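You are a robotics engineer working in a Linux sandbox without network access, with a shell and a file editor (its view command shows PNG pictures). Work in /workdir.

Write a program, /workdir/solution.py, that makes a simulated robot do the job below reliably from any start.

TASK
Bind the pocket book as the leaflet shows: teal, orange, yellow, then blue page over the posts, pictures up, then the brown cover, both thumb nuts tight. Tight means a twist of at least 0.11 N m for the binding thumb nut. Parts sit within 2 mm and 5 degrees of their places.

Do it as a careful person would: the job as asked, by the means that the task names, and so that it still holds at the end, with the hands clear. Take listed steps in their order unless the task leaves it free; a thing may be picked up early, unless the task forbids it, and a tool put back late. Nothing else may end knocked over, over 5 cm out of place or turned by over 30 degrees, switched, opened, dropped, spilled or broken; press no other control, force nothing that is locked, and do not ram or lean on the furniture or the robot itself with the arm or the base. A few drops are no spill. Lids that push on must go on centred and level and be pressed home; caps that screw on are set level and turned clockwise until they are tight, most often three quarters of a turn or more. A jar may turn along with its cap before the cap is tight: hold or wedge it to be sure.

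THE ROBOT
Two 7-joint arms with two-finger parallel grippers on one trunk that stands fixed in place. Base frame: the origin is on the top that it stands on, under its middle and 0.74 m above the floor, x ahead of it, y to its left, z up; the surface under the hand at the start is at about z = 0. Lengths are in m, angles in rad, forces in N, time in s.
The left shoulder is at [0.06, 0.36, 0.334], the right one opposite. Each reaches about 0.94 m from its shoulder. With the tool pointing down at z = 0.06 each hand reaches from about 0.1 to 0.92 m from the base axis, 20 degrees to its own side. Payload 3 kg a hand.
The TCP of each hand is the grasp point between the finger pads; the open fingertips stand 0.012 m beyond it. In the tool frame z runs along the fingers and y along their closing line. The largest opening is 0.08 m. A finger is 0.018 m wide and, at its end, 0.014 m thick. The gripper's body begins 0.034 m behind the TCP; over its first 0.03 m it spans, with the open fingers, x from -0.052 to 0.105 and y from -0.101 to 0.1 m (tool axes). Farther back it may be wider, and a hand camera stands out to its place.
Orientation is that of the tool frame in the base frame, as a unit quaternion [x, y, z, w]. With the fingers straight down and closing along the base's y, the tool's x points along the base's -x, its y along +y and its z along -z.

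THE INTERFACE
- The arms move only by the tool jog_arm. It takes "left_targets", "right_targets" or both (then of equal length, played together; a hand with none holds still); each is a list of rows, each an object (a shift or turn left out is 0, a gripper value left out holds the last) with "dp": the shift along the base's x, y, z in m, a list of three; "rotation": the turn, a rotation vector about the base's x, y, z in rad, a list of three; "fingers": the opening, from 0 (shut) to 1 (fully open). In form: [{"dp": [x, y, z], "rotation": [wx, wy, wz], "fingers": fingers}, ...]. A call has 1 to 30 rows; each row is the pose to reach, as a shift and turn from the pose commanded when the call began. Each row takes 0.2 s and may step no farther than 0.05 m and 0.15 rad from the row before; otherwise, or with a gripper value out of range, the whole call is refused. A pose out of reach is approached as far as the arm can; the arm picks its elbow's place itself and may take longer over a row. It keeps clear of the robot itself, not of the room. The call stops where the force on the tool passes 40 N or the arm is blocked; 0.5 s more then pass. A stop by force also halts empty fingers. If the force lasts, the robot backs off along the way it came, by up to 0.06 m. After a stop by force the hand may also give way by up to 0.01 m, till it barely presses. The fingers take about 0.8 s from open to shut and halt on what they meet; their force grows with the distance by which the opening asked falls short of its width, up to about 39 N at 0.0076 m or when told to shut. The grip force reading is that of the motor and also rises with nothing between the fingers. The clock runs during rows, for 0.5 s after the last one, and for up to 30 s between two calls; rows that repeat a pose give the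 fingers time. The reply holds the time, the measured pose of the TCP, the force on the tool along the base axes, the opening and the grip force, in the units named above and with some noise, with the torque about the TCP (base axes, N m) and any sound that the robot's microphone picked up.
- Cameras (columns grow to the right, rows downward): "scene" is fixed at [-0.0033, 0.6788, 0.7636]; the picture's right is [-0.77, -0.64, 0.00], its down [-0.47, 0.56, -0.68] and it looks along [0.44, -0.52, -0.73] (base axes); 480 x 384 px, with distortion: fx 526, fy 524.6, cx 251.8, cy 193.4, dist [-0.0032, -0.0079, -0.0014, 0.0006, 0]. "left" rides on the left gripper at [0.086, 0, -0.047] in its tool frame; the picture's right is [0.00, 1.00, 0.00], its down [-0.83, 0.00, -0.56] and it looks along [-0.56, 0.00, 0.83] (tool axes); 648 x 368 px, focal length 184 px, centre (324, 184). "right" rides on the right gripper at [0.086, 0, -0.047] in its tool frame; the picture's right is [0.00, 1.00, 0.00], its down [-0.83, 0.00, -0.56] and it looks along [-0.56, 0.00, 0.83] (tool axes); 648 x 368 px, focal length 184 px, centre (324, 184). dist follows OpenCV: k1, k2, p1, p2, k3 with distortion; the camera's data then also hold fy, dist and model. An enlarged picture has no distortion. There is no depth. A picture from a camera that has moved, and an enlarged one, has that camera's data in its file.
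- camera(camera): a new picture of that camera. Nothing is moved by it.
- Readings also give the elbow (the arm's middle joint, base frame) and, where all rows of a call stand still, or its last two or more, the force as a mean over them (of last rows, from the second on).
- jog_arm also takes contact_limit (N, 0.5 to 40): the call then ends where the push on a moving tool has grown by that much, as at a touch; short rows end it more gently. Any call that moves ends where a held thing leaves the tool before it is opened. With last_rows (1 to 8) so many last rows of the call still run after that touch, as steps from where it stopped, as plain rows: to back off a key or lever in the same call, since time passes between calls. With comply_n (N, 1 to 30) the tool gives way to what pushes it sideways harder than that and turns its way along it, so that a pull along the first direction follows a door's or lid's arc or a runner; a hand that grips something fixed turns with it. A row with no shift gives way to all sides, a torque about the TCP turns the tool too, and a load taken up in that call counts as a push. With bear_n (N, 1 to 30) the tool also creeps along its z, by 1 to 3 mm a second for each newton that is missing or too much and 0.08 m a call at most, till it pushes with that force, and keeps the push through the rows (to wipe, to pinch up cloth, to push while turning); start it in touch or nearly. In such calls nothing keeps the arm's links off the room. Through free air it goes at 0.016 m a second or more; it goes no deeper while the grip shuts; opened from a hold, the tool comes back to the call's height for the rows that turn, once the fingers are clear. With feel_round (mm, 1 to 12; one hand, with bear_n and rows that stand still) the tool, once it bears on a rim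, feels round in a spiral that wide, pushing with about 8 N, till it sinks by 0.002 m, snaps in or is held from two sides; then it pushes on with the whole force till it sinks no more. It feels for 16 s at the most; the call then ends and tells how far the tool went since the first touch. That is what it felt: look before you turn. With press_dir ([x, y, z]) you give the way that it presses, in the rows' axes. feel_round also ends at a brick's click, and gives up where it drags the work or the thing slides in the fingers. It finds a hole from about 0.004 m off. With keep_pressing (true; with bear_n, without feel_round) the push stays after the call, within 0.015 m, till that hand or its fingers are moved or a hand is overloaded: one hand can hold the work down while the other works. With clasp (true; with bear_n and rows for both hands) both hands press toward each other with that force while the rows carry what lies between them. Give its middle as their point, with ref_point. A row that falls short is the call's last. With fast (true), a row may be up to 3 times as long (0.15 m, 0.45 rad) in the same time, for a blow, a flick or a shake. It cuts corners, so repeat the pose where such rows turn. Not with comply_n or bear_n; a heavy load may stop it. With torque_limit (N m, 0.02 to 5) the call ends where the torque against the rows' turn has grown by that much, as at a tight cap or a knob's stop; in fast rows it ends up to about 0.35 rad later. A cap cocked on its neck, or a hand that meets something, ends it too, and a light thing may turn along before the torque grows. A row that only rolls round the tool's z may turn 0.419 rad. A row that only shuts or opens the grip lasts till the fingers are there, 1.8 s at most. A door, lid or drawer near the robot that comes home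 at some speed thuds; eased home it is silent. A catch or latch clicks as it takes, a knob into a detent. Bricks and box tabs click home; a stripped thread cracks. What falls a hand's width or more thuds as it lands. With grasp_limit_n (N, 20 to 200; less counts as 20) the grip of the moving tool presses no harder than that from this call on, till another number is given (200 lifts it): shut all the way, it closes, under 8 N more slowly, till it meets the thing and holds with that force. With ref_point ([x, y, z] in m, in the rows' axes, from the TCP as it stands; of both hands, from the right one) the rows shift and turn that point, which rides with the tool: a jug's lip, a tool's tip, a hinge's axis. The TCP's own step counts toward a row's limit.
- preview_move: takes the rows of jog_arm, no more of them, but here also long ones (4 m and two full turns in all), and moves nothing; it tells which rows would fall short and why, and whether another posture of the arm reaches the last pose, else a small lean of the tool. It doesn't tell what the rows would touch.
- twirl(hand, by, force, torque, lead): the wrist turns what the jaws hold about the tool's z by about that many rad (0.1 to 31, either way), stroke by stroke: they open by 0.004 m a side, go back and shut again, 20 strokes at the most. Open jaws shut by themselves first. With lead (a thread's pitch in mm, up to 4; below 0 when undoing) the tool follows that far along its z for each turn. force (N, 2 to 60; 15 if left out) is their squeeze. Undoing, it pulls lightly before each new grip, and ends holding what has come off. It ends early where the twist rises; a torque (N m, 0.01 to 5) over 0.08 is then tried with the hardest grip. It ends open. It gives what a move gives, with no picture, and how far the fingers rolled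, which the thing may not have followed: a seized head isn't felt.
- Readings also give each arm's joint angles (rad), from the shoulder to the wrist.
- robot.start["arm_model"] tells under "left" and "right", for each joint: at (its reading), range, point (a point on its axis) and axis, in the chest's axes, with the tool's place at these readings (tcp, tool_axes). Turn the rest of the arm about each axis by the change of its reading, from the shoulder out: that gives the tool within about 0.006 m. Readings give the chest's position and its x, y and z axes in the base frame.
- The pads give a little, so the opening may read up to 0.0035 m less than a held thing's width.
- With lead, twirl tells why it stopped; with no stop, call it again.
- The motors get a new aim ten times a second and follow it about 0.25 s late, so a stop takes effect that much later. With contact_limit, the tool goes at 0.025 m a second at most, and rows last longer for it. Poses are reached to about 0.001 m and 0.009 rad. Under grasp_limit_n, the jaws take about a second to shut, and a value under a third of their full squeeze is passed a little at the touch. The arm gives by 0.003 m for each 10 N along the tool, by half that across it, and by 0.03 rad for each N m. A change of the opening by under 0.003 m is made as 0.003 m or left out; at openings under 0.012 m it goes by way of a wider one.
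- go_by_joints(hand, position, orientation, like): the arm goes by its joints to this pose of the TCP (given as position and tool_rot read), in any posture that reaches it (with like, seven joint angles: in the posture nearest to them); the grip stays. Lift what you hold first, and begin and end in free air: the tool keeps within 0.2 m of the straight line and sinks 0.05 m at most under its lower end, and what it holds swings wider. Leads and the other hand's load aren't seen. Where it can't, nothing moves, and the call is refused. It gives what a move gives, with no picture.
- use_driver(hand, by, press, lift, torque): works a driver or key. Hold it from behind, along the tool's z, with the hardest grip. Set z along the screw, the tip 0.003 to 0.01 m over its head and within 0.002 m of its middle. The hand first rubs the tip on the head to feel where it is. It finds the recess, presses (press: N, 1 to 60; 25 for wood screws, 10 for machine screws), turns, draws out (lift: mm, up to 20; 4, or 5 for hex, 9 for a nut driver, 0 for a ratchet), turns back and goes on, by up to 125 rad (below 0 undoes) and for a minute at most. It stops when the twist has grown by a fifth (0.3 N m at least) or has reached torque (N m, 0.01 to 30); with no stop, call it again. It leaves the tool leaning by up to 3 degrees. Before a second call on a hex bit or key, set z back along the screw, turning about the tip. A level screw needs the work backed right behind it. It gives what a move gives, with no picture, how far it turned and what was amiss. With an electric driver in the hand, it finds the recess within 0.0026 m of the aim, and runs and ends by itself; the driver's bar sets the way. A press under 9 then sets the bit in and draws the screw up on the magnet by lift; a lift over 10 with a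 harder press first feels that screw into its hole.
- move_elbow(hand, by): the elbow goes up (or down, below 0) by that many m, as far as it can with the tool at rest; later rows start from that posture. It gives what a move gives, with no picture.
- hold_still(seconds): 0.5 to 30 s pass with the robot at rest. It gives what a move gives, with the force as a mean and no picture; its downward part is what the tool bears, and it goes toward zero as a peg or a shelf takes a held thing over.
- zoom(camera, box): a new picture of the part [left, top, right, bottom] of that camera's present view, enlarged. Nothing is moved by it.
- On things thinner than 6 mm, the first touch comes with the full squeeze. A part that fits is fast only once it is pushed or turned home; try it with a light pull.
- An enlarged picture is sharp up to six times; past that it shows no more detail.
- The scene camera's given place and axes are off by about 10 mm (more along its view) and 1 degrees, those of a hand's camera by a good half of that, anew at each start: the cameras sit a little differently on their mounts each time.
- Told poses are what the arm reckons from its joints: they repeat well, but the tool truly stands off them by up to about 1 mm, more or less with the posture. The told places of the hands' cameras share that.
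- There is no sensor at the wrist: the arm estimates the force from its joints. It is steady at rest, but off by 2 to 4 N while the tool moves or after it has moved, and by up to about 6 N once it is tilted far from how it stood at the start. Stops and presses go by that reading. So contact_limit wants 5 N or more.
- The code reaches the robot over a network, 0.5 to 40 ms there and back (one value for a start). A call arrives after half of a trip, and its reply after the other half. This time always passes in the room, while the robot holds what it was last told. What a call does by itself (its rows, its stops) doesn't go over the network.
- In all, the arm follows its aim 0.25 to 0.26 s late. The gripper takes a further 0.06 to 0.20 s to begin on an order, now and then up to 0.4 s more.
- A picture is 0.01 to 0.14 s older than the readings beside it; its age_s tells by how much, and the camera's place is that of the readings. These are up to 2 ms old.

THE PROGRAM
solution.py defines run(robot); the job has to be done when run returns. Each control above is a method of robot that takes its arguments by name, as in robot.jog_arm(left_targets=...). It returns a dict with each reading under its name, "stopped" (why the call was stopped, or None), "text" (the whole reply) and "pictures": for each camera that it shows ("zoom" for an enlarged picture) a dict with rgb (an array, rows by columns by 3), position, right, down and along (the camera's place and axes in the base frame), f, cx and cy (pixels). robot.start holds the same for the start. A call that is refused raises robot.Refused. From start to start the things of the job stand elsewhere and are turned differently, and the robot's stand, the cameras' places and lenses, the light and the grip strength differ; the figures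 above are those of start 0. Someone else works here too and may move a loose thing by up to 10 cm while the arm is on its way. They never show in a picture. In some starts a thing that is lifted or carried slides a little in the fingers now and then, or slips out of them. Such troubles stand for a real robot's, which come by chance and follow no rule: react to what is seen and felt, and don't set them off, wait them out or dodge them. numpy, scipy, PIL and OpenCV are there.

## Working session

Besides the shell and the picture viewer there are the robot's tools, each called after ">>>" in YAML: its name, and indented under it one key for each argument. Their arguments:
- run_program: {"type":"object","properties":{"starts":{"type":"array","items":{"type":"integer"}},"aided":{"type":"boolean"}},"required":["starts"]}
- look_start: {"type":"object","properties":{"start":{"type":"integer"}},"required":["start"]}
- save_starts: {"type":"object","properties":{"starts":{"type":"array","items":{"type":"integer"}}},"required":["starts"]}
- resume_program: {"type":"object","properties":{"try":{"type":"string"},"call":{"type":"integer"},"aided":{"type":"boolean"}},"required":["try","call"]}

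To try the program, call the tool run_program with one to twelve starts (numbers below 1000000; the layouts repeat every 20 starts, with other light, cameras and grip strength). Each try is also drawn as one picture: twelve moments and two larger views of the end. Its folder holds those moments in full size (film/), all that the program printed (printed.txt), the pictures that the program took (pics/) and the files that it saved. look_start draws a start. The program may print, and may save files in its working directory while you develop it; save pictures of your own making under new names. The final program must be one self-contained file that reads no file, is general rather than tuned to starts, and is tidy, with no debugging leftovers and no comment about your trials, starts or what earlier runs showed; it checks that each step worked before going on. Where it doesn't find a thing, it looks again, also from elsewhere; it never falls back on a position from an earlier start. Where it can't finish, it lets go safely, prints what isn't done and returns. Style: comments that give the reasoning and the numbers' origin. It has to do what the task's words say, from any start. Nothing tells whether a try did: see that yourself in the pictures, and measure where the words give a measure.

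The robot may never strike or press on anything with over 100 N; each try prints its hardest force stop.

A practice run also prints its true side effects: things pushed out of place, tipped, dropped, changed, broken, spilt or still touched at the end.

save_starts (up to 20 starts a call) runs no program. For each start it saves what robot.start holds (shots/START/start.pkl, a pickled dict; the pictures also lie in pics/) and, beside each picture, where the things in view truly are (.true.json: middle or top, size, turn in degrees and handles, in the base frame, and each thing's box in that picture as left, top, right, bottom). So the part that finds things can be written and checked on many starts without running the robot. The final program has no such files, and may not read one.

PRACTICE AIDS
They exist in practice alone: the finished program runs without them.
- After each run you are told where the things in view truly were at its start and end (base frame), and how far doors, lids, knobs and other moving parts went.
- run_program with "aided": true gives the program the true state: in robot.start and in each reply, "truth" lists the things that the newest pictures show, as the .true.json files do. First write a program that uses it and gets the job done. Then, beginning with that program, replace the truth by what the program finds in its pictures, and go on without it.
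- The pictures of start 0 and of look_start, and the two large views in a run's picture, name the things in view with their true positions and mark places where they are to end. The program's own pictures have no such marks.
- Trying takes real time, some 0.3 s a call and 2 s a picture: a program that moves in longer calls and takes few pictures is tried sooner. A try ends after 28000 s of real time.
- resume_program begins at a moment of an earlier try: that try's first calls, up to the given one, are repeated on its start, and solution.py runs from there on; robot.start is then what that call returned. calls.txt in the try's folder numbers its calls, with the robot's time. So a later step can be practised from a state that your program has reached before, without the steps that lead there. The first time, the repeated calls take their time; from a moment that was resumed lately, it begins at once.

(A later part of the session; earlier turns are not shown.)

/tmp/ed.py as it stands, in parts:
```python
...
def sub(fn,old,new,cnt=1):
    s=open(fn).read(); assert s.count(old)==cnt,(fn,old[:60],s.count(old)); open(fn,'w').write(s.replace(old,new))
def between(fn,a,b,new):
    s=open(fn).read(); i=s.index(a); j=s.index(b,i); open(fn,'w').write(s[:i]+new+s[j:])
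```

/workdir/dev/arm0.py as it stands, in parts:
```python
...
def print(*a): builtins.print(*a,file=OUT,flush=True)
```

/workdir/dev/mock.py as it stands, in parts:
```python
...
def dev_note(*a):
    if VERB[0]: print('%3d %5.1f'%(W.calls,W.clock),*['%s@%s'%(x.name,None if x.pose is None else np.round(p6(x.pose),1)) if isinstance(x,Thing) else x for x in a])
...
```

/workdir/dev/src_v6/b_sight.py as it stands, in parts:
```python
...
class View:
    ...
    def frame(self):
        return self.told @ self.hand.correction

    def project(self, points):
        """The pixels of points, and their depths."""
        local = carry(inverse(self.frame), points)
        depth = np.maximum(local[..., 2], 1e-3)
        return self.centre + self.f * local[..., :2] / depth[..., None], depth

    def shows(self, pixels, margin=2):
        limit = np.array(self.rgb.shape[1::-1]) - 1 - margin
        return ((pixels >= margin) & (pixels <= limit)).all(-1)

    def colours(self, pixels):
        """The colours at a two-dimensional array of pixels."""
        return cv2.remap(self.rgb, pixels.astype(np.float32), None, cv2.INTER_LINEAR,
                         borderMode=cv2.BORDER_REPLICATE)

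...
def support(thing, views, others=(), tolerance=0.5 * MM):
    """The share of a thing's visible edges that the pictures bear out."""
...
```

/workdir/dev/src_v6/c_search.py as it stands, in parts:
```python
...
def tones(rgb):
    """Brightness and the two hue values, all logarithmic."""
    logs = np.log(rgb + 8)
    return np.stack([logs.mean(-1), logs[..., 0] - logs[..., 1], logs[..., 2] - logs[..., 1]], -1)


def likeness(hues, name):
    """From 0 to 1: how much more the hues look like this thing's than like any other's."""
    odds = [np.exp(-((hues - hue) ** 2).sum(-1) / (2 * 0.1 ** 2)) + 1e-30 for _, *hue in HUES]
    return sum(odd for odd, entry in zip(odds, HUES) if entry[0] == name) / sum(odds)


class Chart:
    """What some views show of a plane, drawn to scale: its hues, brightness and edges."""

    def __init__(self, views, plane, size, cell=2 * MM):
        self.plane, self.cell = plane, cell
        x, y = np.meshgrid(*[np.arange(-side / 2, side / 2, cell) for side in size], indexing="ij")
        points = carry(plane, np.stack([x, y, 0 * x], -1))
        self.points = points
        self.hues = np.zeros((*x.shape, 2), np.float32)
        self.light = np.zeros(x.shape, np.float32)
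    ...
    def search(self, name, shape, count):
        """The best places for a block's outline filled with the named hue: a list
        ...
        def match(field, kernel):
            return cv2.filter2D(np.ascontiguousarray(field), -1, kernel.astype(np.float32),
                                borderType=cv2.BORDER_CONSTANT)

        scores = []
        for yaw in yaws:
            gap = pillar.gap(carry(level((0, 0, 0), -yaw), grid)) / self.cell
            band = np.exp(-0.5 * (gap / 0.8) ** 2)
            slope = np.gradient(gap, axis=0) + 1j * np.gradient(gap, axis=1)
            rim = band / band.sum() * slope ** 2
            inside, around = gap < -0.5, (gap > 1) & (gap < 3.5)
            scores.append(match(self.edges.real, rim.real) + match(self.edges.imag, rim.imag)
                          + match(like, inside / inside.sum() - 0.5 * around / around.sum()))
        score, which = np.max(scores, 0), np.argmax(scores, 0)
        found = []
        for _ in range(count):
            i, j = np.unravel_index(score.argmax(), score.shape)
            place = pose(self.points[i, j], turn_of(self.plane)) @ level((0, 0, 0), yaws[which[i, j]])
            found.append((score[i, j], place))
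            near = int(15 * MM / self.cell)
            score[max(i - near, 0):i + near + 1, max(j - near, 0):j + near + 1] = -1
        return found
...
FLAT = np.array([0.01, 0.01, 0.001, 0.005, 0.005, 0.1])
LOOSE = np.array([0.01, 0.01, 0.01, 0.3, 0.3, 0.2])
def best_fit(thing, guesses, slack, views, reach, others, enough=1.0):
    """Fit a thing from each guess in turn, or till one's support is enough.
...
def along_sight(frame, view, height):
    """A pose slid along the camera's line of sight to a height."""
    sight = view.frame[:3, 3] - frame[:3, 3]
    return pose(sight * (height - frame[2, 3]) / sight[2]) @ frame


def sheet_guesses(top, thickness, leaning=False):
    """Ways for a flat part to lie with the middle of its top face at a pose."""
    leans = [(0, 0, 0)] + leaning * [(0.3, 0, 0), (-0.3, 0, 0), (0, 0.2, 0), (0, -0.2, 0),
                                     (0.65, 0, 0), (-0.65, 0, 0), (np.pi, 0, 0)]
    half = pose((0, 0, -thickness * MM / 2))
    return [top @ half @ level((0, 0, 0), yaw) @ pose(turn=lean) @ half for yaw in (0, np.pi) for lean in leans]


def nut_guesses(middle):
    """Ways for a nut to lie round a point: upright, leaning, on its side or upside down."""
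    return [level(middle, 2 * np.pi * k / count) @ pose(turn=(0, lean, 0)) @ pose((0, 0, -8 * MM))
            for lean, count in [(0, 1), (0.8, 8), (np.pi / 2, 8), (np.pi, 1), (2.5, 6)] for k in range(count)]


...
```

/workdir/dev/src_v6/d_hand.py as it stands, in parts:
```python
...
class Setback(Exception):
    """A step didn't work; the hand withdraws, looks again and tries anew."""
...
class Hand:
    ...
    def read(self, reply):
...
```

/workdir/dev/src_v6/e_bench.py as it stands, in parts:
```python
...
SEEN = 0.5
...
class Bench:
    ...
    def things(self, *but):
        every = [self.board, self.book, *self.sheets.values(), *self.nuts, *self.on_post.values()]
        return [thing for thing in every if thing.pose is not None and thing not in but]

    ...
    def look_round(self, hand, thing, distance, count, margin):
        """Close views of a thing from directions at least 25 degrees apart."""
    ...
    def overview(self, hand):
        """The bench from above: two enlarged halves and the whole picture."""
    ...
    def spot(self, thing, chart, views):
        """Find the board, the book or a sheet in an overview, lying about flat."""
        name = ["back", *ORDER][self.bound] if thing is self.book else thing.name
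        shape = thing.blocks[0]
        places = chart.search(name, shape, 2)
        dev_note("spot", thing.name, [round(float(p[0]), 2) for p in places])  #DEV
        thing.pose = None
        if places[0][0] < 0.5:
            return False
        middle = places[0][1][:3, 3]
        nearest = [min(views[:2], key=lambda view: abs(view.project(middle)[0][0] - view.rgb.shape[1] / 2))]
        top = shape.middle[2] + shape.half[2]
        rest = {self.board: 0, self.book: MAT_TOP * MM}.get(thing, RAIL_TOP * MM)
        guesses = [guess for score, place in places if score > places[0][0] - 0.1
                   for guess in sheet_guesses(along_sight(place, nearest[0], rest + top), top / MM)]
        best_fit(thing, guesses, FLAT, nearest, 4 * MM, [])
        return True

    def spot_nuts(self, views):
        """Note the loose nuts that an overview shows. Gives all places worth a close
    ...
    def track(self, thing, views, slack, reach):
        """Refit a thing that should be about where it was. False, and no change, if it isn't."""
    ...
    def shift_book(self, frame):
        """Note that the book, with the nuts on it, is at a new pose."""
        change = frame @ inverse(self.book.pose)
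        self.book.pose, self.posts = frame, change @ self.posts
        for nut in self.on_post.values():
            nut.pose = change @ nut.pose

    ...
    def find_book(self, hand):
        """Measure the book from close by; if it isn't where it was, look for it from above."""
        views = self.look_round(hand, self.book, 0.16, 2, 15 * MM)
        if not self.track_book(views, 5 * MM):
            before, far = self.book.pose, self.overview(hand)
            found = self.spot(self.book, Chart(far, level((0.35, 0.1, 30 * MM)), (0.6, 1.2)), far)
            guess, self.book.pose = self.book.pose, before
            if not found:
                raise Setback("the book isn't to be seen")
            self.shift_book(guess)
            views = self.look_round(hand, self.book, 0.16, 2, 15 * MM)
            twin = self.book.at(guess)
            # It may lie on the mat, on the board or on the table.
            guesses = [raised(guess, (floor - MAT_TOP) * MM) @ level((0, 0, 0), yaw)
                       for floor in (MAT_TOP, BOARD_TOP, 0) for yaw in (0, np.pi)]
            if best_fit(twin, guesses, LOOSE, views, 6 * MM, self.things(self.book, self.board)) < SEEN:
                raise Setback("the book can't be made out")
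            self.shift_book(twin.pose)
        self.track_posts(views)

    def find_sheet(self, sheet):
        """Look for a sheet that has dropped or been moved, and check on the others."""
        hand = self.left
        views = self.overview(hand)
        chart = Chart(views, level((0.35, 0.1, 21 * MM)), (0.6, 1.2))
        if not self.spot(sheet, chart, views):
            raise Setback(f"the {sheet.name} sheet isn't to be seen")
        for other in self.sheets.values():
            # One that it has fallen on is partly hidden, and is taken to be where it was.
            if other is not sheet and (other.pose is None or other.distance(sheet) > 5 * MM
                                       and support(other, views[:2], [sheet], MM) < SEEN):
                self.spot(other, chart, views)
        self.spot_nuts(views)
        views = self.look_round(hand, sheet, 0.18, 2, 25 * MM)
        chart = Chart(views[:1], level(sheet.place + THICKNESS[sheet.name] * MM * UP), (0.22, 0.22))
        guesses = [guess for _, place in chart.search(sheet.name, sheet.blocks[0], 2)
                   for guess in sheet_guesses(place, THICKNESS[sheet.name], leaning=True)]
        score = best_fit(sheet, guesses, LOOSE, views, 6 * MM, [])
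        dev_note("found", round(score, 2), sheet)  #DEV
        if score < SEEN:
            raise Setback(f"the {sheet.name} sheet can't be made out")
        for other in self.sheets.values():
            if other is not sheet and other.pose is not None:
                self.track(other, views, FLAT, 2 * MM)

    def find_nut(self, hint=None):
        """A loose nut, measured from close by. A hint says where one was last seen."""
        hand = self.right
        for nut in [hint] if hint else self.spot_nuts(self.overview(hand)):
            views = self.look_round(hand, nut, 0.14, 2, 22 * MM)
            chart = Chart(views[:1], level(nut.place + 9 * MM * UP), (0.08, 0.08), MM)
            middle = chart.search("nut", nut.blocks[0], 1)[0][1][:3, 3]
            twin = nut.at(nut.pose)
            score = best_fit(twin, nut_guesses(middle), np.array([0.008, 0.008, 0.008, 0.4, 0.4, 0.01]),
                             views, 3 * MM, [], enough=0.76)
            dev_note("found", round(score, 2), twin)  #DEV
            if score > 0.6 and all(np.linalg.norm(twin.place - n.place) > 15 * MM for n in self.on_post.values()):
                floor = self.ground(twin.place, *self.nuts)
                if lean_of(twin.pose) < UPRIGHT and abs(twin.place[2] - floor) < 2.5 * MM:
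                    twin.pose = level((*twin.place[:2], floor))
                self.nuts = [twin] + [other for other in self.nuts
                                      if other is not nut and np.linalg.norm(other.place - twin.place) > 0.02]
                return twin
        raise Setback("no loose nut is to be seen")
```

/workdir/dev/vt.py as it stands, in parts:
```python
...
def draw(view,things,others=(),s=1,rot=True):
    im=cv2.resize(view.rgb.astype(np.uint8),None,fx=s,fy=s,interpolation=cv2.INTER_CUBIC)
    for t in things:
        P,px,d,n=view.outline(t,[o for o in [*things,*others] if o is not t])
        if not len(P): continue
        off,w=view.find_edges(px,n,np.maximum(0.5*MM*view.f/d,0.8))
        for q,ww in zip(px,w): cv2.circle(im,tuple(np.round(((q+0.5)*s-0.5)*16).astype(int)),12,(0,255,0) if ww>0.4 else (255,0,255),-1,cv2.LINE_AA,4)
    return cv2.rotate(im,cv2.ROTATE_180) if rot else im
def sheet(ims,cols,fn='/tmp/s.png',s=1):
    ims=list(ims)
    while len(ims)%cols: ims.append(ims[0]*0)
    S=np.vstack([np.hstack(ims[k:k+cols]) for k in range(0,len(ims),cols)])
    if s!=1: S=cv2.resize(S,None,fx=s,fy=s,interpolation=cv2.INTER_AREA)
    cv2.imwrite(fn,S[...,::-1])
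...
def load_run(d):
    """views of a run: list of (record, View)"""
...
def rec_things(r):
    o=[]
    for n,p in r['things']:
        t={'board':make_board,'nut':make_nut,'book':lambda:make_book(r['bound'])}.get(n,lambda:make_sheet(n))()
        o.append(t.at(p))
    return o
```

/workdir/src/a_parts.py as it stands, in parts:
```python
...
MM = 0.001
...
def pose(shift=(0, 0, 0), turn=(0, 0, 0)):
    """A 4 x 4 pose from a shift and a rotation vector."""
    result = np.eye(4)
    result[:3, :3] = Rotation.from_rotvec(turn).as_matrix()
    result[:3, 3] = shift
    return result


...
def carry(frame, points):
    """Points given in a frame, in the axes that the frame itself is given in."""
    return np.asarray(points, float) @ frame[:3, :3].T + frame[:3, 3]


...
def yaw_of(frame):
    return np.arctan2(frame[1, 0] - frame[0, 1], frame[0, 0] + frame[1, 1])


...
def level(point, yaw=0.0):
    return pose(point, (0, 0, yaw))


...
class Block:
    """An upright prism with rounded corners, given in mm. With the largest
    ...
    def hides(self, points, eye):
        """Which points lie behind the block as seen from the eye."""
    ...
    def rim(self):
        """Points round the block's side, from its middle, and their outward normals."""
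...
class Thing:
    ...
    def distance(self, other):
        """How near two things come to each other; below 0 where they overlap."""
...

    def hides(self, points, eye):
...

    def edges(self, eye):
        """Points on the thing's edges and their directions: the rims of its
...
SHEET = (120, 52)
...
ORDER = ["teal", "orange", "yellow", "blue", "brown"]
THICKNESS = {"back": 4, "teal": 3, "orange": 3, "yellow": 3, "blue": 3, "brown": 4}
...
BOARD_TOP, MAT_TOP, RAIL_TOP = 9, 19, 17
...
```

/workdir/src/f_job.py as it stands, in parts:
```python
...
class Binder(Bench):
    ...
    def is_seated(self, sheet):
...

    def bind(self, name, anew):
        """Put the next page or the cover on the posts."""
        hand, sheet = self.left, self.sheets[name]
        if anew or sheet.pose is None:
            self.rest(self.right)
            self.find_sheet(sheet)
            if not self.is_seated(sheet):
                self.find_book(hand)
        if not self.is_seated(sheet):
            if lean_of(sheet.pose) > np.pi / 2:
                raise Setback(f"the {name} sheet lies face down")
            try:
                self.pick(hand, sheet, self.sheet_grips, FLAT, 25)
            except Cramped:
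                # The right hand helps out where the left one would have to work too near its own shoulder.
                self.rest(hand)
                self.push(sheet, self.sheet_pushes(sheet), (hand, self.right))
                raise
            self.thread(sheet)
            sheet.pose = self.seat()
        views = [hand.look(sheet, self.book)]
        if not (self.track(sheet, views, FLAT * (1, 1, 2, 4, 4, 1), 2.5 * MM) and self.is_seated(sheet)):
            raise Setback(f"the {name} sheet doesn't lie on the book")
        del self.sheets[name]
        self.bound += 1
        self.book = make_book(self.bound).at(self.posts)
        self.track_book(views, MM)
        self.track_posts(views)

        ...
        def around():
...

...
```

>>> run_program:
  starts: [202,208,207,206]
  aided: true

```text
start 202: the program ran to its end; ended at 461 s after 436 calls; force stops 0; side effects: bk nut1 is still touched; picture: runs/043_start202/film.png
truly, at the start (base frame, m): back cover with posts middle [0.322, 0.127, 0.033], turned -89.0 degrees; teal tabbed page middle [0.319, 0.309, 0.019], turned -89.0 degrees; orange tabbed page middle [0.325, -0.063, 0.019], turned -89.0 degrees; yellow tabbed page middle [0.318, 0.393, 0.019], turned -89.0 degrees; blue tabbed page middle [0.323, 0.021, 0.019], turned -89.0 degrees; brown front cover middle [0.32, 0.229, 0.019], turned -89.0 degrees; binding thumb nut middle [0.262, -0.146, 0.016], turned 143.0 degrees; binding thumb nut middle [0.418, -0.158, 0.016], turned -31.0 degrees; binding leaflet middle [0.604, 0.084, 0.133], turned -93.0 degrees; binding project board middle [0.322, 0.127, 0.01], turned -89.0 degrees
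truly, at the end (base frame, m): back cover with posts middle [0.322, 0.126, 0.033], turned -90.0 degrees; teal tabbed page middle [0.321, 0.123, 0.024], turned -90.0 degrees; orange tabbed page middle [0.322, 0.123, 0.027], turned -90.0 degrees; yellow tabbed page middle [0.322, 0.123, 0.03], turned -91.0 degrees; blue tabbed page middle [0.322, 0.123, 0.033], turned -91.0 degrees; brown front cover middle [0.322, 0.126, 0.037], turned -90.0 degrees; binding thumb nut middle [0.314, 0.207, 0.016], turned 115.0 degrees; binding thumb nut middle [0.284, 0.143, 0.051], turned 139.0 degrees; binding project board middle [0.322, 0.127, 0.01], turned -89.0 degrees; binding leaflet middle [0.604, 0.084, 0.133], turned -93.0 degrees; art brush middle [0.632, 0.79, 0.125], turned -175.0 degrees; art brush middle [0.625, 0.8, 0.126], turned -172.0 degrees
Setback: TEST drop teal
Setback: there is no room for the fingers at the teal
Setback: there is no room for the fingers at the teal
Setback: TEST drop blue
Setback: there is no room for the fingers at the blue
Setback: there is no room for the fingers at the blue
Setback: TEST drop nut

start 208: the program ran to its end; ended at 359 s after 375 calls; force stops 0; side effects: bk nut1 is still touched; picture: runs/043_start208/film.png
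truly, at the start (base frame, m): back cover with posts middle [0.27, 0.175, 0.033], turned -90.0 degrees; teal tabbed page middle [0.27, 0.357, 0.019], turned -90.0 degrees; orange tabbed page middle [0.27, -0.015, 0.019], turned -90.0 degrees; yellow tabbed page middle [0.27, 0.441, 0.019], turned -90.0 degrees; blue tabbed page middle [0.27, 0.069, 0.019], turned -90.0 degrees; brown front cover middle [0.27, 0.277, 0.019], turned -90.0 degrees; binding thumb nut middle [0.243, -0.128, 0.016], turned -134.0 degrees; binding thumb nut middle [0.432, -0.094, 0.007], turned -98.0 degrees; binding leaflet middle [0.555, 0.204, 0.133], turned -94.0 degrees; binding project board middle [0.27, 0.175, 0.01], turned -90.0 degrees
truly, at the end (base frame, m): back cover with posts middle [0.269, 0.176, 0.033], turned -88.0 degrees; teal tabbed page middle [0.269, 0.173, 0.024], turned -87.0 degrees; orange tabbed page middle [0.269, 0.172, 0.027], turned -87.0 degrees; yellow tabbed page middle [0.269, 0.172, 0.03], turned -87.0 degrees; blue tabbed page middle [0.269, 0.172, 0.033], turned -87.0 degrees; brown front cover middle [0.269, 0.176, 0.037], turned -87.0 degrees; binding thumb nut middle [0.229, 0.236, 0.016], turned 28.0 degrees; binding thumb nut middle [0.23, 0.191, 0.051], turned 67.0 degrees; binding project board middle [0.27, 0.175, 0.01], turned -90.0 degrees; binding leaflet middle [0.555, 0.204, 0.133], turned -94.0 degrees
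Setback: TEST drop teal
Setback: TEST drop orange
Setback: TEST drop nut

start 207: the program ran to its end; ended at 737 s after 479 calls; force stops 0; side effects: none; picture: runs/043_start207/film.png
truly, at the start (base frame, m): back cover with posts middle [0.32, 0.225, 0.033], turned -90.0 degrees; teal tabbed page middle [0.32, 0.407, 0.019], turned -90.0 degrees; orange tabbed page middle [0.32, 0.035, 0.019], turned -90.0 degrees; yellow tabbed page middle [0.32, 0.491, 0.019], turned -90.0 degrees; blue tabbed page middle [0.32, 0.119, 0.019], turned -90.0 degrees; brown front cover middle [0.32, 0.327, 0.019], turned -90.0 degrees; binding thumb nut middle [0.227, 0.138, 0.016], turned 17.0 degrees; binding thumb nut middle [0.37, -0.028, 0.016], turned 16.0 degrees; binding leaflet middle [0.623, 0.356, 0.133], turned -90.0 degrees; binding project board middle [0.32, 0.225, 0.01], turned -90.0 degrees
truly, at the end (base frame, m): back cover with posts middle [0.32, 0.225, 0.033], turned -90.0 degrees; teal tabbed page middle [0.321, 0.221, 0.025], turned -89.0 degrees; orange tabbed page middle [0.32, 0.221, 0.028], turned -90.0 degrees; yellow tabbed page middle [0.319, 0.247, 0.044], turned -90.0 degrees; blue tabbed page middle [0.32, 0.119, 0.019], turned -90.0 degrees; brown front cover middle [0.32, 0.327, 0.019], turned -90.0 degrees; binding thumb nut middle [0.227, 0.138, 0.016], turned 17.0 degrees; binding thumb nut middle [0.37, -0.028, 0.016], turned 16.0 degrees; binding leaflet middle [0.623, 0.356, 0.133], turned -90.0 degrees; ball of twine middle [0.645, -0.455, 0.035], turned 90.0 degrees; binding project board middle [0.32, 0.225, 0.01], turned -90.0 degrees
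Setback: TEST drop teal
Setback: TEST drop yellow
Setback: the book can't be made out
Setback: the yellow sheet lies face down
Setback: the book can't be made out
Setback: the book can't be made out
Setback: there is no room for the fingers at the yellow
Setback: the book can't be made out
Setback: the book can't be made out
Setback: there is no room for the fingers at the yellow
Setback: the book can't be made out
Setback: the book can't be made out
Setback: the yellow sheet lies face down
Setback: the book can't be made out
Setback: the book can't be made out
Stopped: 14 tries failed. Not on the posts: yellow, blue, brown. Nuts not tight: 2.

start 206: the program ran to its end; ended at 397 s after 355 calls; force stops 0; side effects: bk nut1 is still touched; picture: runs/043_start206/film.png
truly, at the start (base frame, m): back cover with posts middle [0.27, 0.025, 0.033], turned -90.0 degrees; teal tabbed page middle [0.27, 0.207, 0.019], turned -90.0 degrees; orange tabbed page middle [0.27, -0.165, 0.019], turned -90.0 degrees; yellow tabbed page middle [0.27, 0.291, 0.019], turned -90.0 degrees; blue tabbed page middle [0.27, -0.081, 0.019], turned -90.0 degrees; brown front cover middle [0.27, 0.127, 0.019], turned -90.0 degrees; binding thumb nut middle [0.156, -0.041, 0.007], turned 153.0 degrees; binding thumb nut middle [0.356, -0.377, 0.007], turned -163.0 degrees; binding leaflet middle [0.566, 0.059, 0.133], turned -92.0 degrees; ball of twine middle [0.595, -0.655, 0.035], turned 90.0 degrees
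truly, at the end (base frame, m): back cover with posts middle [0.27, 0.026, 0.033], turned -91.0 degrees; teal tabbed page middle [0.27, 0.022, 0.024], turned -91.0 degrees; orange tabbed page middle [0.27, 0.022, 0.027], turned -91.0 degrees; yellow tabbed page middle [0.27, 0.022, 0.03], turned -91.0 degrees; blue tabbed page middle [0.27, 0.022, 0.033], turned -91.0 degrees; brown front cover middle [0.27, 0.027, 0.037], turned -91.0 degrees; binding thumb nut middle [0.253, 0.1, 0.02], turned 118.0 degrees; binding thumb nut middle [0.232, 0.043, 0.051], turned -29.0 degrees; binding project board middle [0.27, 0.025, 0.01], turned -90.0 degrees; binding leaflet middle [0.566, 0.059, 0.133], turned -92.0 degrees; tall glass middle [0.596, 0.704, 0.075], turned 90.0 degrees
Setback: TEST drop orange
Setback: TEST drop brown
Setback: there is no room for the fingers at the brown
Setback: there is no room for the fingers at the brown
Setback: TEST drop nut
```

```bash
cd /workdir; grep -v "posts \[\| track \|preview" runs/043_start207/dbg.txt | cut -c1-200 | sed -n '/TEST drop yellow/,$p' | head -75; cat /tmp/eall.txt | awk '{print $2,$3}' | sort | uniq -c
```

```text
107 117.7 SETBACK TEST drop yellow
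113 121.5 spot yellow [0.82, 0.79]
113 121.5 spot brown [1.21, 0.78]
113 121.5 nuts [(1.53, [0.371, -0.028, 0.01]), (1.1, [0.227, 0.138, 0.009]), (-0.16, [0.37, 0.249, 0.018]), (-0.26, [0.277, 0.248, 0.018])]
119 128.5 found 0.73 yellow@[319.6 123.3  17.3  -0.2  -0.    0.2] err[   0.6 -127.6  -25.2] yaw 0.2 tilt 0/53
119 128.5 seated? 102.18 [-12.35 -12.33] 0.004
125 139.3 book 0.49 moved [-0.01 -0.3   0.02 -0.18  0.08 -0.15] book@[319.6 225.2  19.7  -0.3   0.1   0.1] err[-0.3  0.3  0.4] yaw 0.1 tilt 0/0
125 139.3    swivel left [ 0.97 -0.39 -0.66  2.96 -0.47  0.55 -2.39] [0.07 0.44 0.65]
126 140.7    raised [ 0.81 -0.35 -0.47  2.96 -0.32  0.52 -2.49] [0.06 0.41 0.66] [-0.2  -0.35  0.24  0.1  -0.02 -0.21]
131 146.2 spot book [1.31, 0.95]
137 155.8 SETBACK the book can't be made out
142 163.5 spot yellow [0.81, 0.77]
142 163.5 spot brown [1.13, 0.78]
142 163.5 nuts [(1.8, [0.371, -0.026, 0.01]), (1.43, [0.229, 0.137, 0.009]), (0.16, [0.371, 0.242, 0.028]), (0.0, [0.334, 0.239, 0.028])]
148 170.2 found 0.75 yellow@[ 319.7  123.3   20.2    0.3 -180.     0.1] err[   0.7 -127.7  -25.3] yaw 142.9 tilt 180/53
148 170.2 seated? 126.73 [-8.49 -8.11] 3.141
154 180.9 book 0.36 moved [-0.5   0.67  0.98  0.09  0.61 -2.04] book@[319.4 222.9  19.7  -0.1   0.4   2.9] err[-0.5 -2.1  0.4] yaw 2.9 tilt 0/0
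159 186.7 spot book [1.45, 1.01]
165 196.3 seated? 126.24 [-5.95 -5.93] 3.141
165 196.3 SETBACK the yellow sheet lies face down
170 204.0 spot yellow [0.82, 0.75]
170 204.0 spot brown [1.16, 0.78]
170 204.0 nuts [(1.77, [0.371, -0.028, 0.01]), (1.57, [0.228, 0.137, 0.009]), (0.47, [0.543, 0.267, 0.0]), (-0.01, [0.37, 0.252, 0.018])]
176 211.1 found 0.76 yellow@[319.4 123.2  17.3  -0.    0.    0.2] err[   0.5 -127.8  -25.2] yaw 0.2 tilt 0/53
176 211.1 seated? 100.21 [-8.8  -8.85] 0.001
182 222.2 book 0.34 moved [-0.38 -0.14  3.1  10.02  3.08 -2.12] book@[319.7 223.4  19.2  -0.1  -0.1  -1.8] err[-0.3 -1.5 -0.1] yaw -1.8 tilt 0/0
187 228.0 spot book [1.02, 0.86]
193 237.2 SETBACK the book can't be made out
198 245.1 spot yellow [0.82, 0.8]
198 245.1 spot brown [1.21, 0.78]
198 245.1 nuts [(1.48, [0.371, -0.028, 0.01]), (0.92, [0.226, 0.138, 0.009]), (0.82, [0.368, 0.251, 0.018]), (0.71, [0.28, 0.249, 0.018])]
204 252.4 found 0.73 yellow@[319.5 123.5  17.4   0.    0.1   0.2] err[   0.6 -127.6  -25.1] yaw 0.2 tilt 0/53
204 252.4 seated? 93.32 [-22.82 -26.89] 0.002
210 262.1 book 0.33 moved [ 0.11 -2.4  -1.39  0.07  0.22  1.69] book@[ 320.3  211.6   18.9    0.3   -0.  -178. ] err[  0.2 -13.4  -0.4] yaw -178.0 tilt 0/0
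215 266.4 spot book [1.3, 0.97]
221 275.9 SETBACK the book can't be made out
226 283.4 spot yellow [0.81, 0.76]
226 283.4 spot brown [1.12, 0.78]
226 283.4 nuts [(1.79, [0.371, -0.026, 0.01]), (1.46, [0.229, 0.139, 0.009]), (0.58, [0.369, 0.259, 0.018]), (0.49, [0.309, 0.26, 0.018])]
232 290.3 found 0.76 yellow@[319.5 123.2  17.4  -0.1  -0.    0.2] err[   0.5 -127.8  -25.1] yaw 0.2 tilt 0/53
232 290.3 seated? 96.75 [-24.26 -27.62] 0.002
238 299.4 book 0.31 moved [ 0.35  0.21 -0.49  0.12  0.36  0.59] book@[ 319.6  216.4   19.7    0.2    0.3 -180. ] err[-0.5 -8.7  0.4] yaw -180.0 tilt 0/0
243 303.7 spot book [1.47, 1.04]
249 313.2 seated? 100.48 [-8.16 -8.11] 0.002
251 348.7 SETBACK there is no room for the fingers at the yellow
256 362.9 spot yellow [0.81, 0.75]
256 362.9 spot brown [1.15, 0.77]
256 362.9 nuts [(1.73, [0.371, -0.027, 0.01]), (1.54, [0.228, 0.137, 0.009]), (0.45, [0.544, 0.267, 0.0]), (-0.03, [0.302, 0.252, 0.018])]
262 369.7 found 0.75 yellow@[319.7 123.3  17.2  -0.1   0.1   0.2] err[   0.7 -127.7  -25.3] yaw 0.2 tilt 0/53
262 369.7 seated? 100.38 [-8.23 -8.32] 0.002
268 380.4 book 0.33 moved [ 0.02 -0.32  3.55 10.06  2.54 -2.01] book@[319.8 223.4  19.1  -0.   -0.2  -1.7] err[-0.2 -1.6 -0.2] yaw -1.7 tilt 0/0
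273 386.2 spot book [1.04, 0.88]
279 395.3 SETBACK the book can't be made out
284 402.9 spot yellow [0.82, 0.81]
284 402.9 spot brown [1.18, 0.77]
284 402.9 nuts [(1.43, [0.371, -0.028, 0.01]), (0.88, [0.37, 0.248, 0.018]), (0.88, [0.226, 0.138, 0.009]), (0.73, [0.28, 0.249, 0.018])]
290 410.1 found 0.74 yellow@[319.6 123.4  20.1  -0.3 179.9  -0.1] err[   0.6 -127.6  -25.4] yaw -71.3 tilt 180/53
290 410.1 seated? 51.27 [-23.36 -20.1 ] 3.139
296 419.4 book 0.34 moved [ 0.2  -2.32 -0.51  0.07 -0.04  1.83] book@[ 320.1  211.7   19.4   -0.1    0.1 -177.8] err[  0.1 -13.3   0.1] yaw -177.8 tilt 0/0
301 423.6 spot book [1.29, 0.95]
307 433.7 SETBACK the book can't be made out
312 441.2 spot yellow [0.81, 0.79]
312 441.2 spot brown [1.17, 0.77]
312 441.2 nuts [(1.78, [0.371, -0.026, 0.01]), (1.44, [0.229, 0.137, 0.009]), (0.51, [0.369, 0.259, 0.018]), (0.45, [0.308, 0.26, 0.018])]
318 448.8 found 0.75 yellow@[319.6 123.3  17.5   0.    0.1   0.2] err[   0.6 -127.7  -25. ] yaw 0.2 tilt 0/53
318 448.8 seated? 95.72 [-23.68 -26.71] 0.001
324 460.6 book 0.31 moved [ 0.12  0.1  -0.12 -0.1   0.19  0.91] book@[319.6 216.2  19.6  -0.1  -0.5 179.8] err[-0.4 -8.9  0.3] yaw 179.8 tilt 0/0
329 465.0 spot book [1.46, 1.01]
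335 475.5 seated? 100.19 [-8.55 -8.64] 0.001
337 511.0 SETBACK there is no room for the fingers at the yellow
342 530.7 spot yellow [0.81, 0.76]
342 530.7 spot brown [1.18, 0.78]
342 530.7 nuts [(1.73, [0.371, -0.028, 0.01]), (1.55, [0.228, 0.137, 0.009]), (0.44, [0.543, 0.267, 0.0]), (0.04, [0.367, 0.251, 0.018])]
348 537.8 found 0.74 yellow@[319.8 123.2  17.2  -0.1   0.    0.2] err[   0.8 -127.8  -25.3] yaw 0.2 tilt 0/53
348 537.8 seated? 100.3 [-8.86 -8.89] 0.002
      1 FACEDOWN 0
     89 grip 0
     47 grip 1
     54 grip 2
      9 grip 3
      1 grip 4
```

```bash
cd /workdir; cat > dev/t34.py <<'EOF'
exec(open('/workdir/dev/vt.py').read())
R=load_run('/workdir/runs/043_start207')
sel=[(r,v) for r,v in R if r['bound']==2]
print([(r['call']) for r,v in sel][:40])
sheet([draw(v,[t for t in rec_things(r) if t.name in('book','yellow')],rot=False) for r,v in sel[2:14]],3,s=.8)
EOF
python3 dev/t34.py
```

```text
[99, 102, 111, 112, 113, 116, 119, 122, 125, 129, 130, 131, 134, 137, 140, 141, 142, 145, 148, 151, 154, 157, 158, 159, 162, 165, 168, 169, 170, 173, 176, 179, 182, 185, 186, 187, 190, 193, 196, 197]
```

View /tmp/s.png

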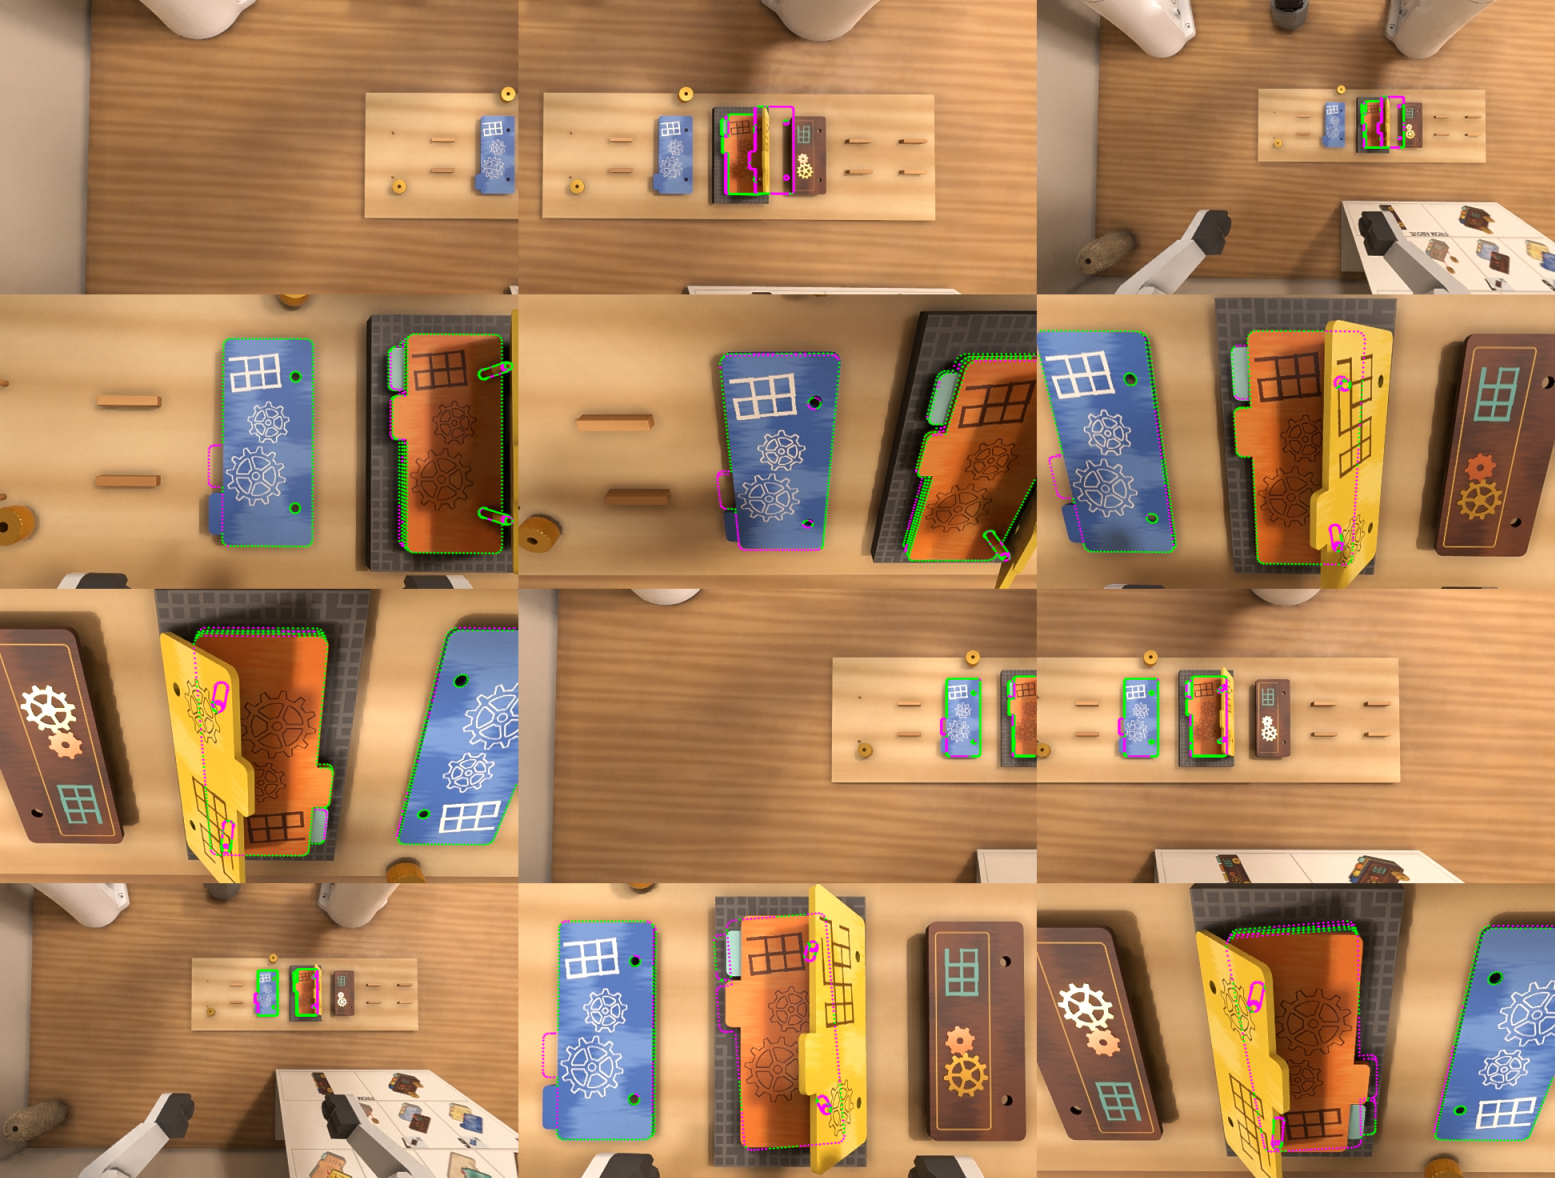

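```bash
cd /workdir; pkill -f t33.py; cat > /tmp/e4.py <<'EOF'
import sys; sys.path.insert(0,'/tmp')
from ed import sub,between
C='/workdir/src/c_search.py'; E='/workdir/src/e_bench.py'; F='/workdir/src/f_job.py'
sub(C,'''class Chart:
''','''def colour_of(sheet, views):
    """Which layer's colour the face of a sheet has, where the sheet is believed to be."""
    face = [(x, y, THICKNESS[sheet.name] / 2) for x in range(-56, 57, 4) for y in range(-22, 23, 4)]
    points, hues = carry(sheet.pose, np.array(face) * MM), []
    for view in views:
        pixels, _ = view.project(points)
        seen = view.shows(pixels) & ~np.any([hider.hides(points, view.frame[:3, 3]) for hider in view.hiders], 0)
        hues.append(tones(view.colours(pixels[None])[0][seen])[:, 1:] - view.hand.wood)
    return max(THICKNESS, key=lambda name: likeness(np.concatenate(hues), name).sum())


class Chart:
''')
sub(C,'''            scores.append(match(self.edges.real, rim.real) + match(self.edges.imag, rim.imag)
                          + match(like, inside / inside.sum() - 0.5 * around / around.sum()))
''','''            outline = match(self.edges.real, rim.real) + match(self.edges.imag, rim.imag)
            filling = match(like, inside / inside.sum())
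            # All sheets have the same outline, so it counts only with some of the hue in it.
            scores.append(outline * np.minimum(filling / 0.12, 1) + filling
                          - 0.5 * match(like, around / around.sum()))
''')
between(C,'def sheet_guesses(','def nut_guesses(','''def sheet_guesses(top, thickness, view, height, leans=((0, 0, 0),)):
    """Ways for a flat part to lie with the middle of its top face seen at a pose.
    Lying flat, that face is at a height; a leaning sheet's middle is higher."""
    half = pose((0, 0, -thickness / 2))
    return [along_sight(top, view, height + SHEET[1] / 2 * MM * abs(np.sin(lean[0])))
            @ half @ level((0, 0, 0), yaw) @ pose(turn=lean) @ half for lean in leans for yaw in (0, np.pi)]


''')
sub(E,'''for guess in sheet_guesses(along_sight(place, nearest[0], rest + top), top / MM)]''','''for guess in sheet_guesses(place, top, nearest[0], rest + top)]''')
between(E,'    def find_sheet(self','    def find_nut(self','''    def fit_sheet(self, sheet, views):
        """Fit a sheet, which may lie flat, lean or be face down, to close views. False if it isn't in them."""
        leans = [(roll, 0, 0) for roll in (0, 0.3, -0.3, 0.65, -0.65, 1, -1, np.pi)] + [(0, 0.2, 0), (0, -0.2, 0)]
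        chart, thickness = Chart(views[:1], level((*sheet.place[:2], 25 * MM)), (0.22, 0.22)), THICKNESS[sheet.name]
        # A leaning sheet looks narrower.
        places = [chart.search(sheet.name, Block((0, 0), (SHEET[0], width), (0, 1), 4), 1)[0]
                  for width in (SHEET[1], 38, 24)]
        guesses = [guess for _, place in sorted(places, key=lambda entry: -entry[0])
                   for guess in sheet_guesses(place, thickness * MM, views[0], (RAIL_TOP + thickness) * MM, leans)]
        score = best_fit(sheet, guesses, LOOSE, views, 6 * MM, [])
        dev_note("found", round(score, 2), colour_of(sheet, views), sheet)  #DEV
        return score >= SEEN and colour_of(sheet, views) == sheet.name

    def find_sheet(self, sheet):
        """Look for a sheet that has dropped or been moved, and check on the others."""
        hand, last = self.left, sheet.pose
        far = self.overview(hand)
        chart = Chart(far, level((0.35, 0.1, 21 * MM)), (0.6, 1.2))
        places = [sheet.pose] if self.spot(sheet, chart, far) else []
        # From above, a steeply leaning sheet is a mere line; so it is also sought where it was last.
        if last is not None:
            places.append(level((*last[:2, 3], 25 * MM), yaw_of(last)))
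        for place in places:
            sheet.pose = place
            views = self.look_round(hand, sheet, 0.18, 2, 25 * MM)
            if self.fit_sheet(sheet, views):
                break
        else:
            sheet.pose = last
            raise Setback(f"the {sheet.name} sheet isn't to be seen")
        for other in self.sheets.values():
            if other is sheet:
                continue
            # One that it has fallen on is partly hidden, and is taken to be where it was.
            if other.pose is None or other.distance(sheet) > 5 * MM and support(other, far[:2], [sheet], MM) < SEEN:
                self.spot(other, chart, far)
            if other.pose is not None:
                self.track(other, views, FLAT, 2 * MM)
        self.spot_nuts(far)

''')
sub(E,'''self.things(self.book, self.board)) < SEEN:
                raise Setback("the book can't be made out")''','''self.things(self.book, self.board)) < SEEN:
                self.shift_book(before)
                raise Setback("the book can't be made out")''')
sub(F,'''        if not (self.track(sheet, views, FLAT * (1, 1, 2, 4, 4, 1), 2.5 * MM) and self.is_seated(sheet)):
''','''        if not (self.track(sheet, views, FLAT * (1, 1, 2, 4, 4, 1), 2.5 * MM) and self.is_seated(sheet)
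                and colour_of(sheet, views) == name):
''')
EOF
python3 /tmp/e4.py; cat > dev/t35.py <<'EOF'
"""colour check on every recorded close view in which a sheet's belief is borne out, and on the book's top layer"""
exec(open('/workdir/dev/vt.py').read())
import os
for d in sorted(glob.glob('/workdir/runs/0[2-4]*')):
    if not os.path.exists(d+'/views.pkl'): continue
    try: R=load_run(d)
    except Exception as e: continue
    out={}; prev=None
    for r,v in R:
        if r['side']!='left' or r['wood'] is None or r['tool'][2,3]>.2: continue
        ts=rec_things(r); k=r['bound']
        if k>4: continue
        s=[t for t in ts if t.name==ORDER[k]]
        if not s or support(s[0],[v],[],MM)<.6: continue
        s=s[0]
        face=[(x,y,1.5) for x in range(-56,57,4) for y in range(-22,23,4)]; P=carry(s.pose,np.array(face)*MM); px,_=v.project(P)
        seen=v.shows(px)&~np.any([h.hides(P,v.frame[:3,3]) for h in v.hiders],0)
        if seen.sum()<60: continue
        hu=tones(v.colours(px[None])[0][seen])[:,1:]-r['wood']; L={n:likeness(hu,n).mean() for n in THICKNESS}
        o=max((n for n in L if n!=s.name),key=L.get); out.setdefault(s.name,[]).append((L[s.name]-L[o],L[s.name],L[o],o,r['call']))
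    if out: print(d.split('/')[-1],' '.join('%s %.2f/%.2f%s(%d)'%(n[:3],*min(x)[1:3],min(x)[3][:3],min(x)[4]) for n,x in out.items()),flush=True)
EOF
timeout 280 python3 dev/t35.py
```

```text
024_start3 tea 0.87/0.02bac(31) ora 0.79/0.02bro(41) yel 0.28/0.01ora(91) blu 0.81/0.04tea(101) bro 0.35/0.22ora(112)
024_start9 tea 0.88/0.02bac(31) ora 0.74/0.03bro(47) yel 0.43/0.04ora(57) blu 0.84/0.05tea(76) bro 0.46/0.14ora(84)
025_start0 tea 0.87/0.02bac(31) ora 0.79/0.02bro(47) yel 0.34/0.01ora(63) blu 0.82/0.05tea(76) bro 0.27/0.21ora(104)
025_start1 tea 0.88/0.02bac(31) ora 0.78/0.03yel(52) yel 0.37/0.03ora(60) blu 0.85/0.04tea(81) bro 0.41/0.14ora(94)
025_start17 tea 0.88/0.02bac(31) ora 0.84/0.02bro(44) yel 0.34/0.02ora(63) blu 0.84/0.04tea(76) bro 0.45/0.17ora(95)
025_start9 tea 0.88/0.02bac(31) ora 0.78/0.03bro(47) yel 0.40/0.04ora(57) blu 0.83/0.04tea(76) bro 0.43/0.17ora(92)
039_start21 tea 0.88/0.02bac(41) ora 0.73/0.03bro(55) yel 0.35/0.02ora(81) blu 0.85/0.04tea(98) bro 0.45/0.16ora(108)
039_start27 tea 0.87/0.02bac(46) ora 0.67/0.03yel(115) yel 0.34/0.08ora(314)
039_start37 tea 0.88/0.02bac(41) ora 0.88/0.03bro(52) yel 0.32/0.01ora(65) blu 0.80/0.04tea(95) bro 0.40/0.16ora(118)
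039_start38 tea 0.87/0.02bac(41) ora 0.72/0.03bro(52) yel 0.35/0.02ora(81) blu 0.81/0.06tea(98) bro 0.40/0.17ora(118)
040_start24 tea 0.87/0.02bac(43) ora 0.83/0.04bro(60) yel 0.36/0.01ora(87) blu 0.82/0.03tea(104) bro 0.43/0.13ora(116)
040_start27 tea 0.88/0.02bac(43) ora 0.72/0.04yel(65) yel 0.38/0.04ora(82) blu 0.84/0.06tea(109) bro 0.41/0.15ora(116)
040_start41 tea 0.88/0.02bac(43) ora 0.72/0.04bro(54) yel 0.42/0.02ora(87) blu 0.83/0.06tea(101) bro 0.42/0.17ora(131)
040_start58 tea 0.87/0.02bac(43) ora 0.65/0.06yel(60) yel 0.47/0.03ora(79) blu 0.83/0.06tea(101) bro 0.45/0.17ora(123)
041_start26 tea 0.87/0.03bac(40) ora 0.89/0.03bro(60) yel 0.30/0.01ora(88) blu 0.80/0.03tea(107) bro 0.38/0.15ora(129)
041_start28 tea 0.88/0.02bac(43) ora 0.76/0.03yel(60) yel 0.37/0.04ora(84) blu 0.84/0.04tea(106) bro 0.44/0.13ora(128)
041_start61 tea 0.88/0.02bac(40) ora 0.84/0.03bro(54) yel 0.32/0.02ora(87) blu 0.85/0.04tea(106) bro 0.42/0.15ora(128)
041_start78 tea 0.89/0.02bac(43) ora 0.80/0.03bro(65) yel 0.35/0.03ora(87) blu 0.84/0.04tea(101) bro 0.47/0.13ora(116)
043_start202 tea 0.89/0.01bro(111) ora 0.69/0.05yel(140) yel 0.42/0.02ora(170) blu 0.74/0.04tea(222) bro 0.43/0.14ora(299)
043_start206 tea 0.87/0.02bac(40) ora 0.75/0.05yel(47) yel 0.35/0.01ora(116) blu 0.82/0.03tea(130) bro 0.19/0.27ora(165)
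043_start207 tea 0.86/0.03bac(73) ora 0.88/0.02bro(90) yel 0.00/0.95blu(410)
043_start208 tea 0.85/0.03bac(69) ora 0.90/0.00bro(80) yel 0.30/0.02ora(160) blu 0.79/0.03tea(182) bro 0.37/0.24ora(189)
```

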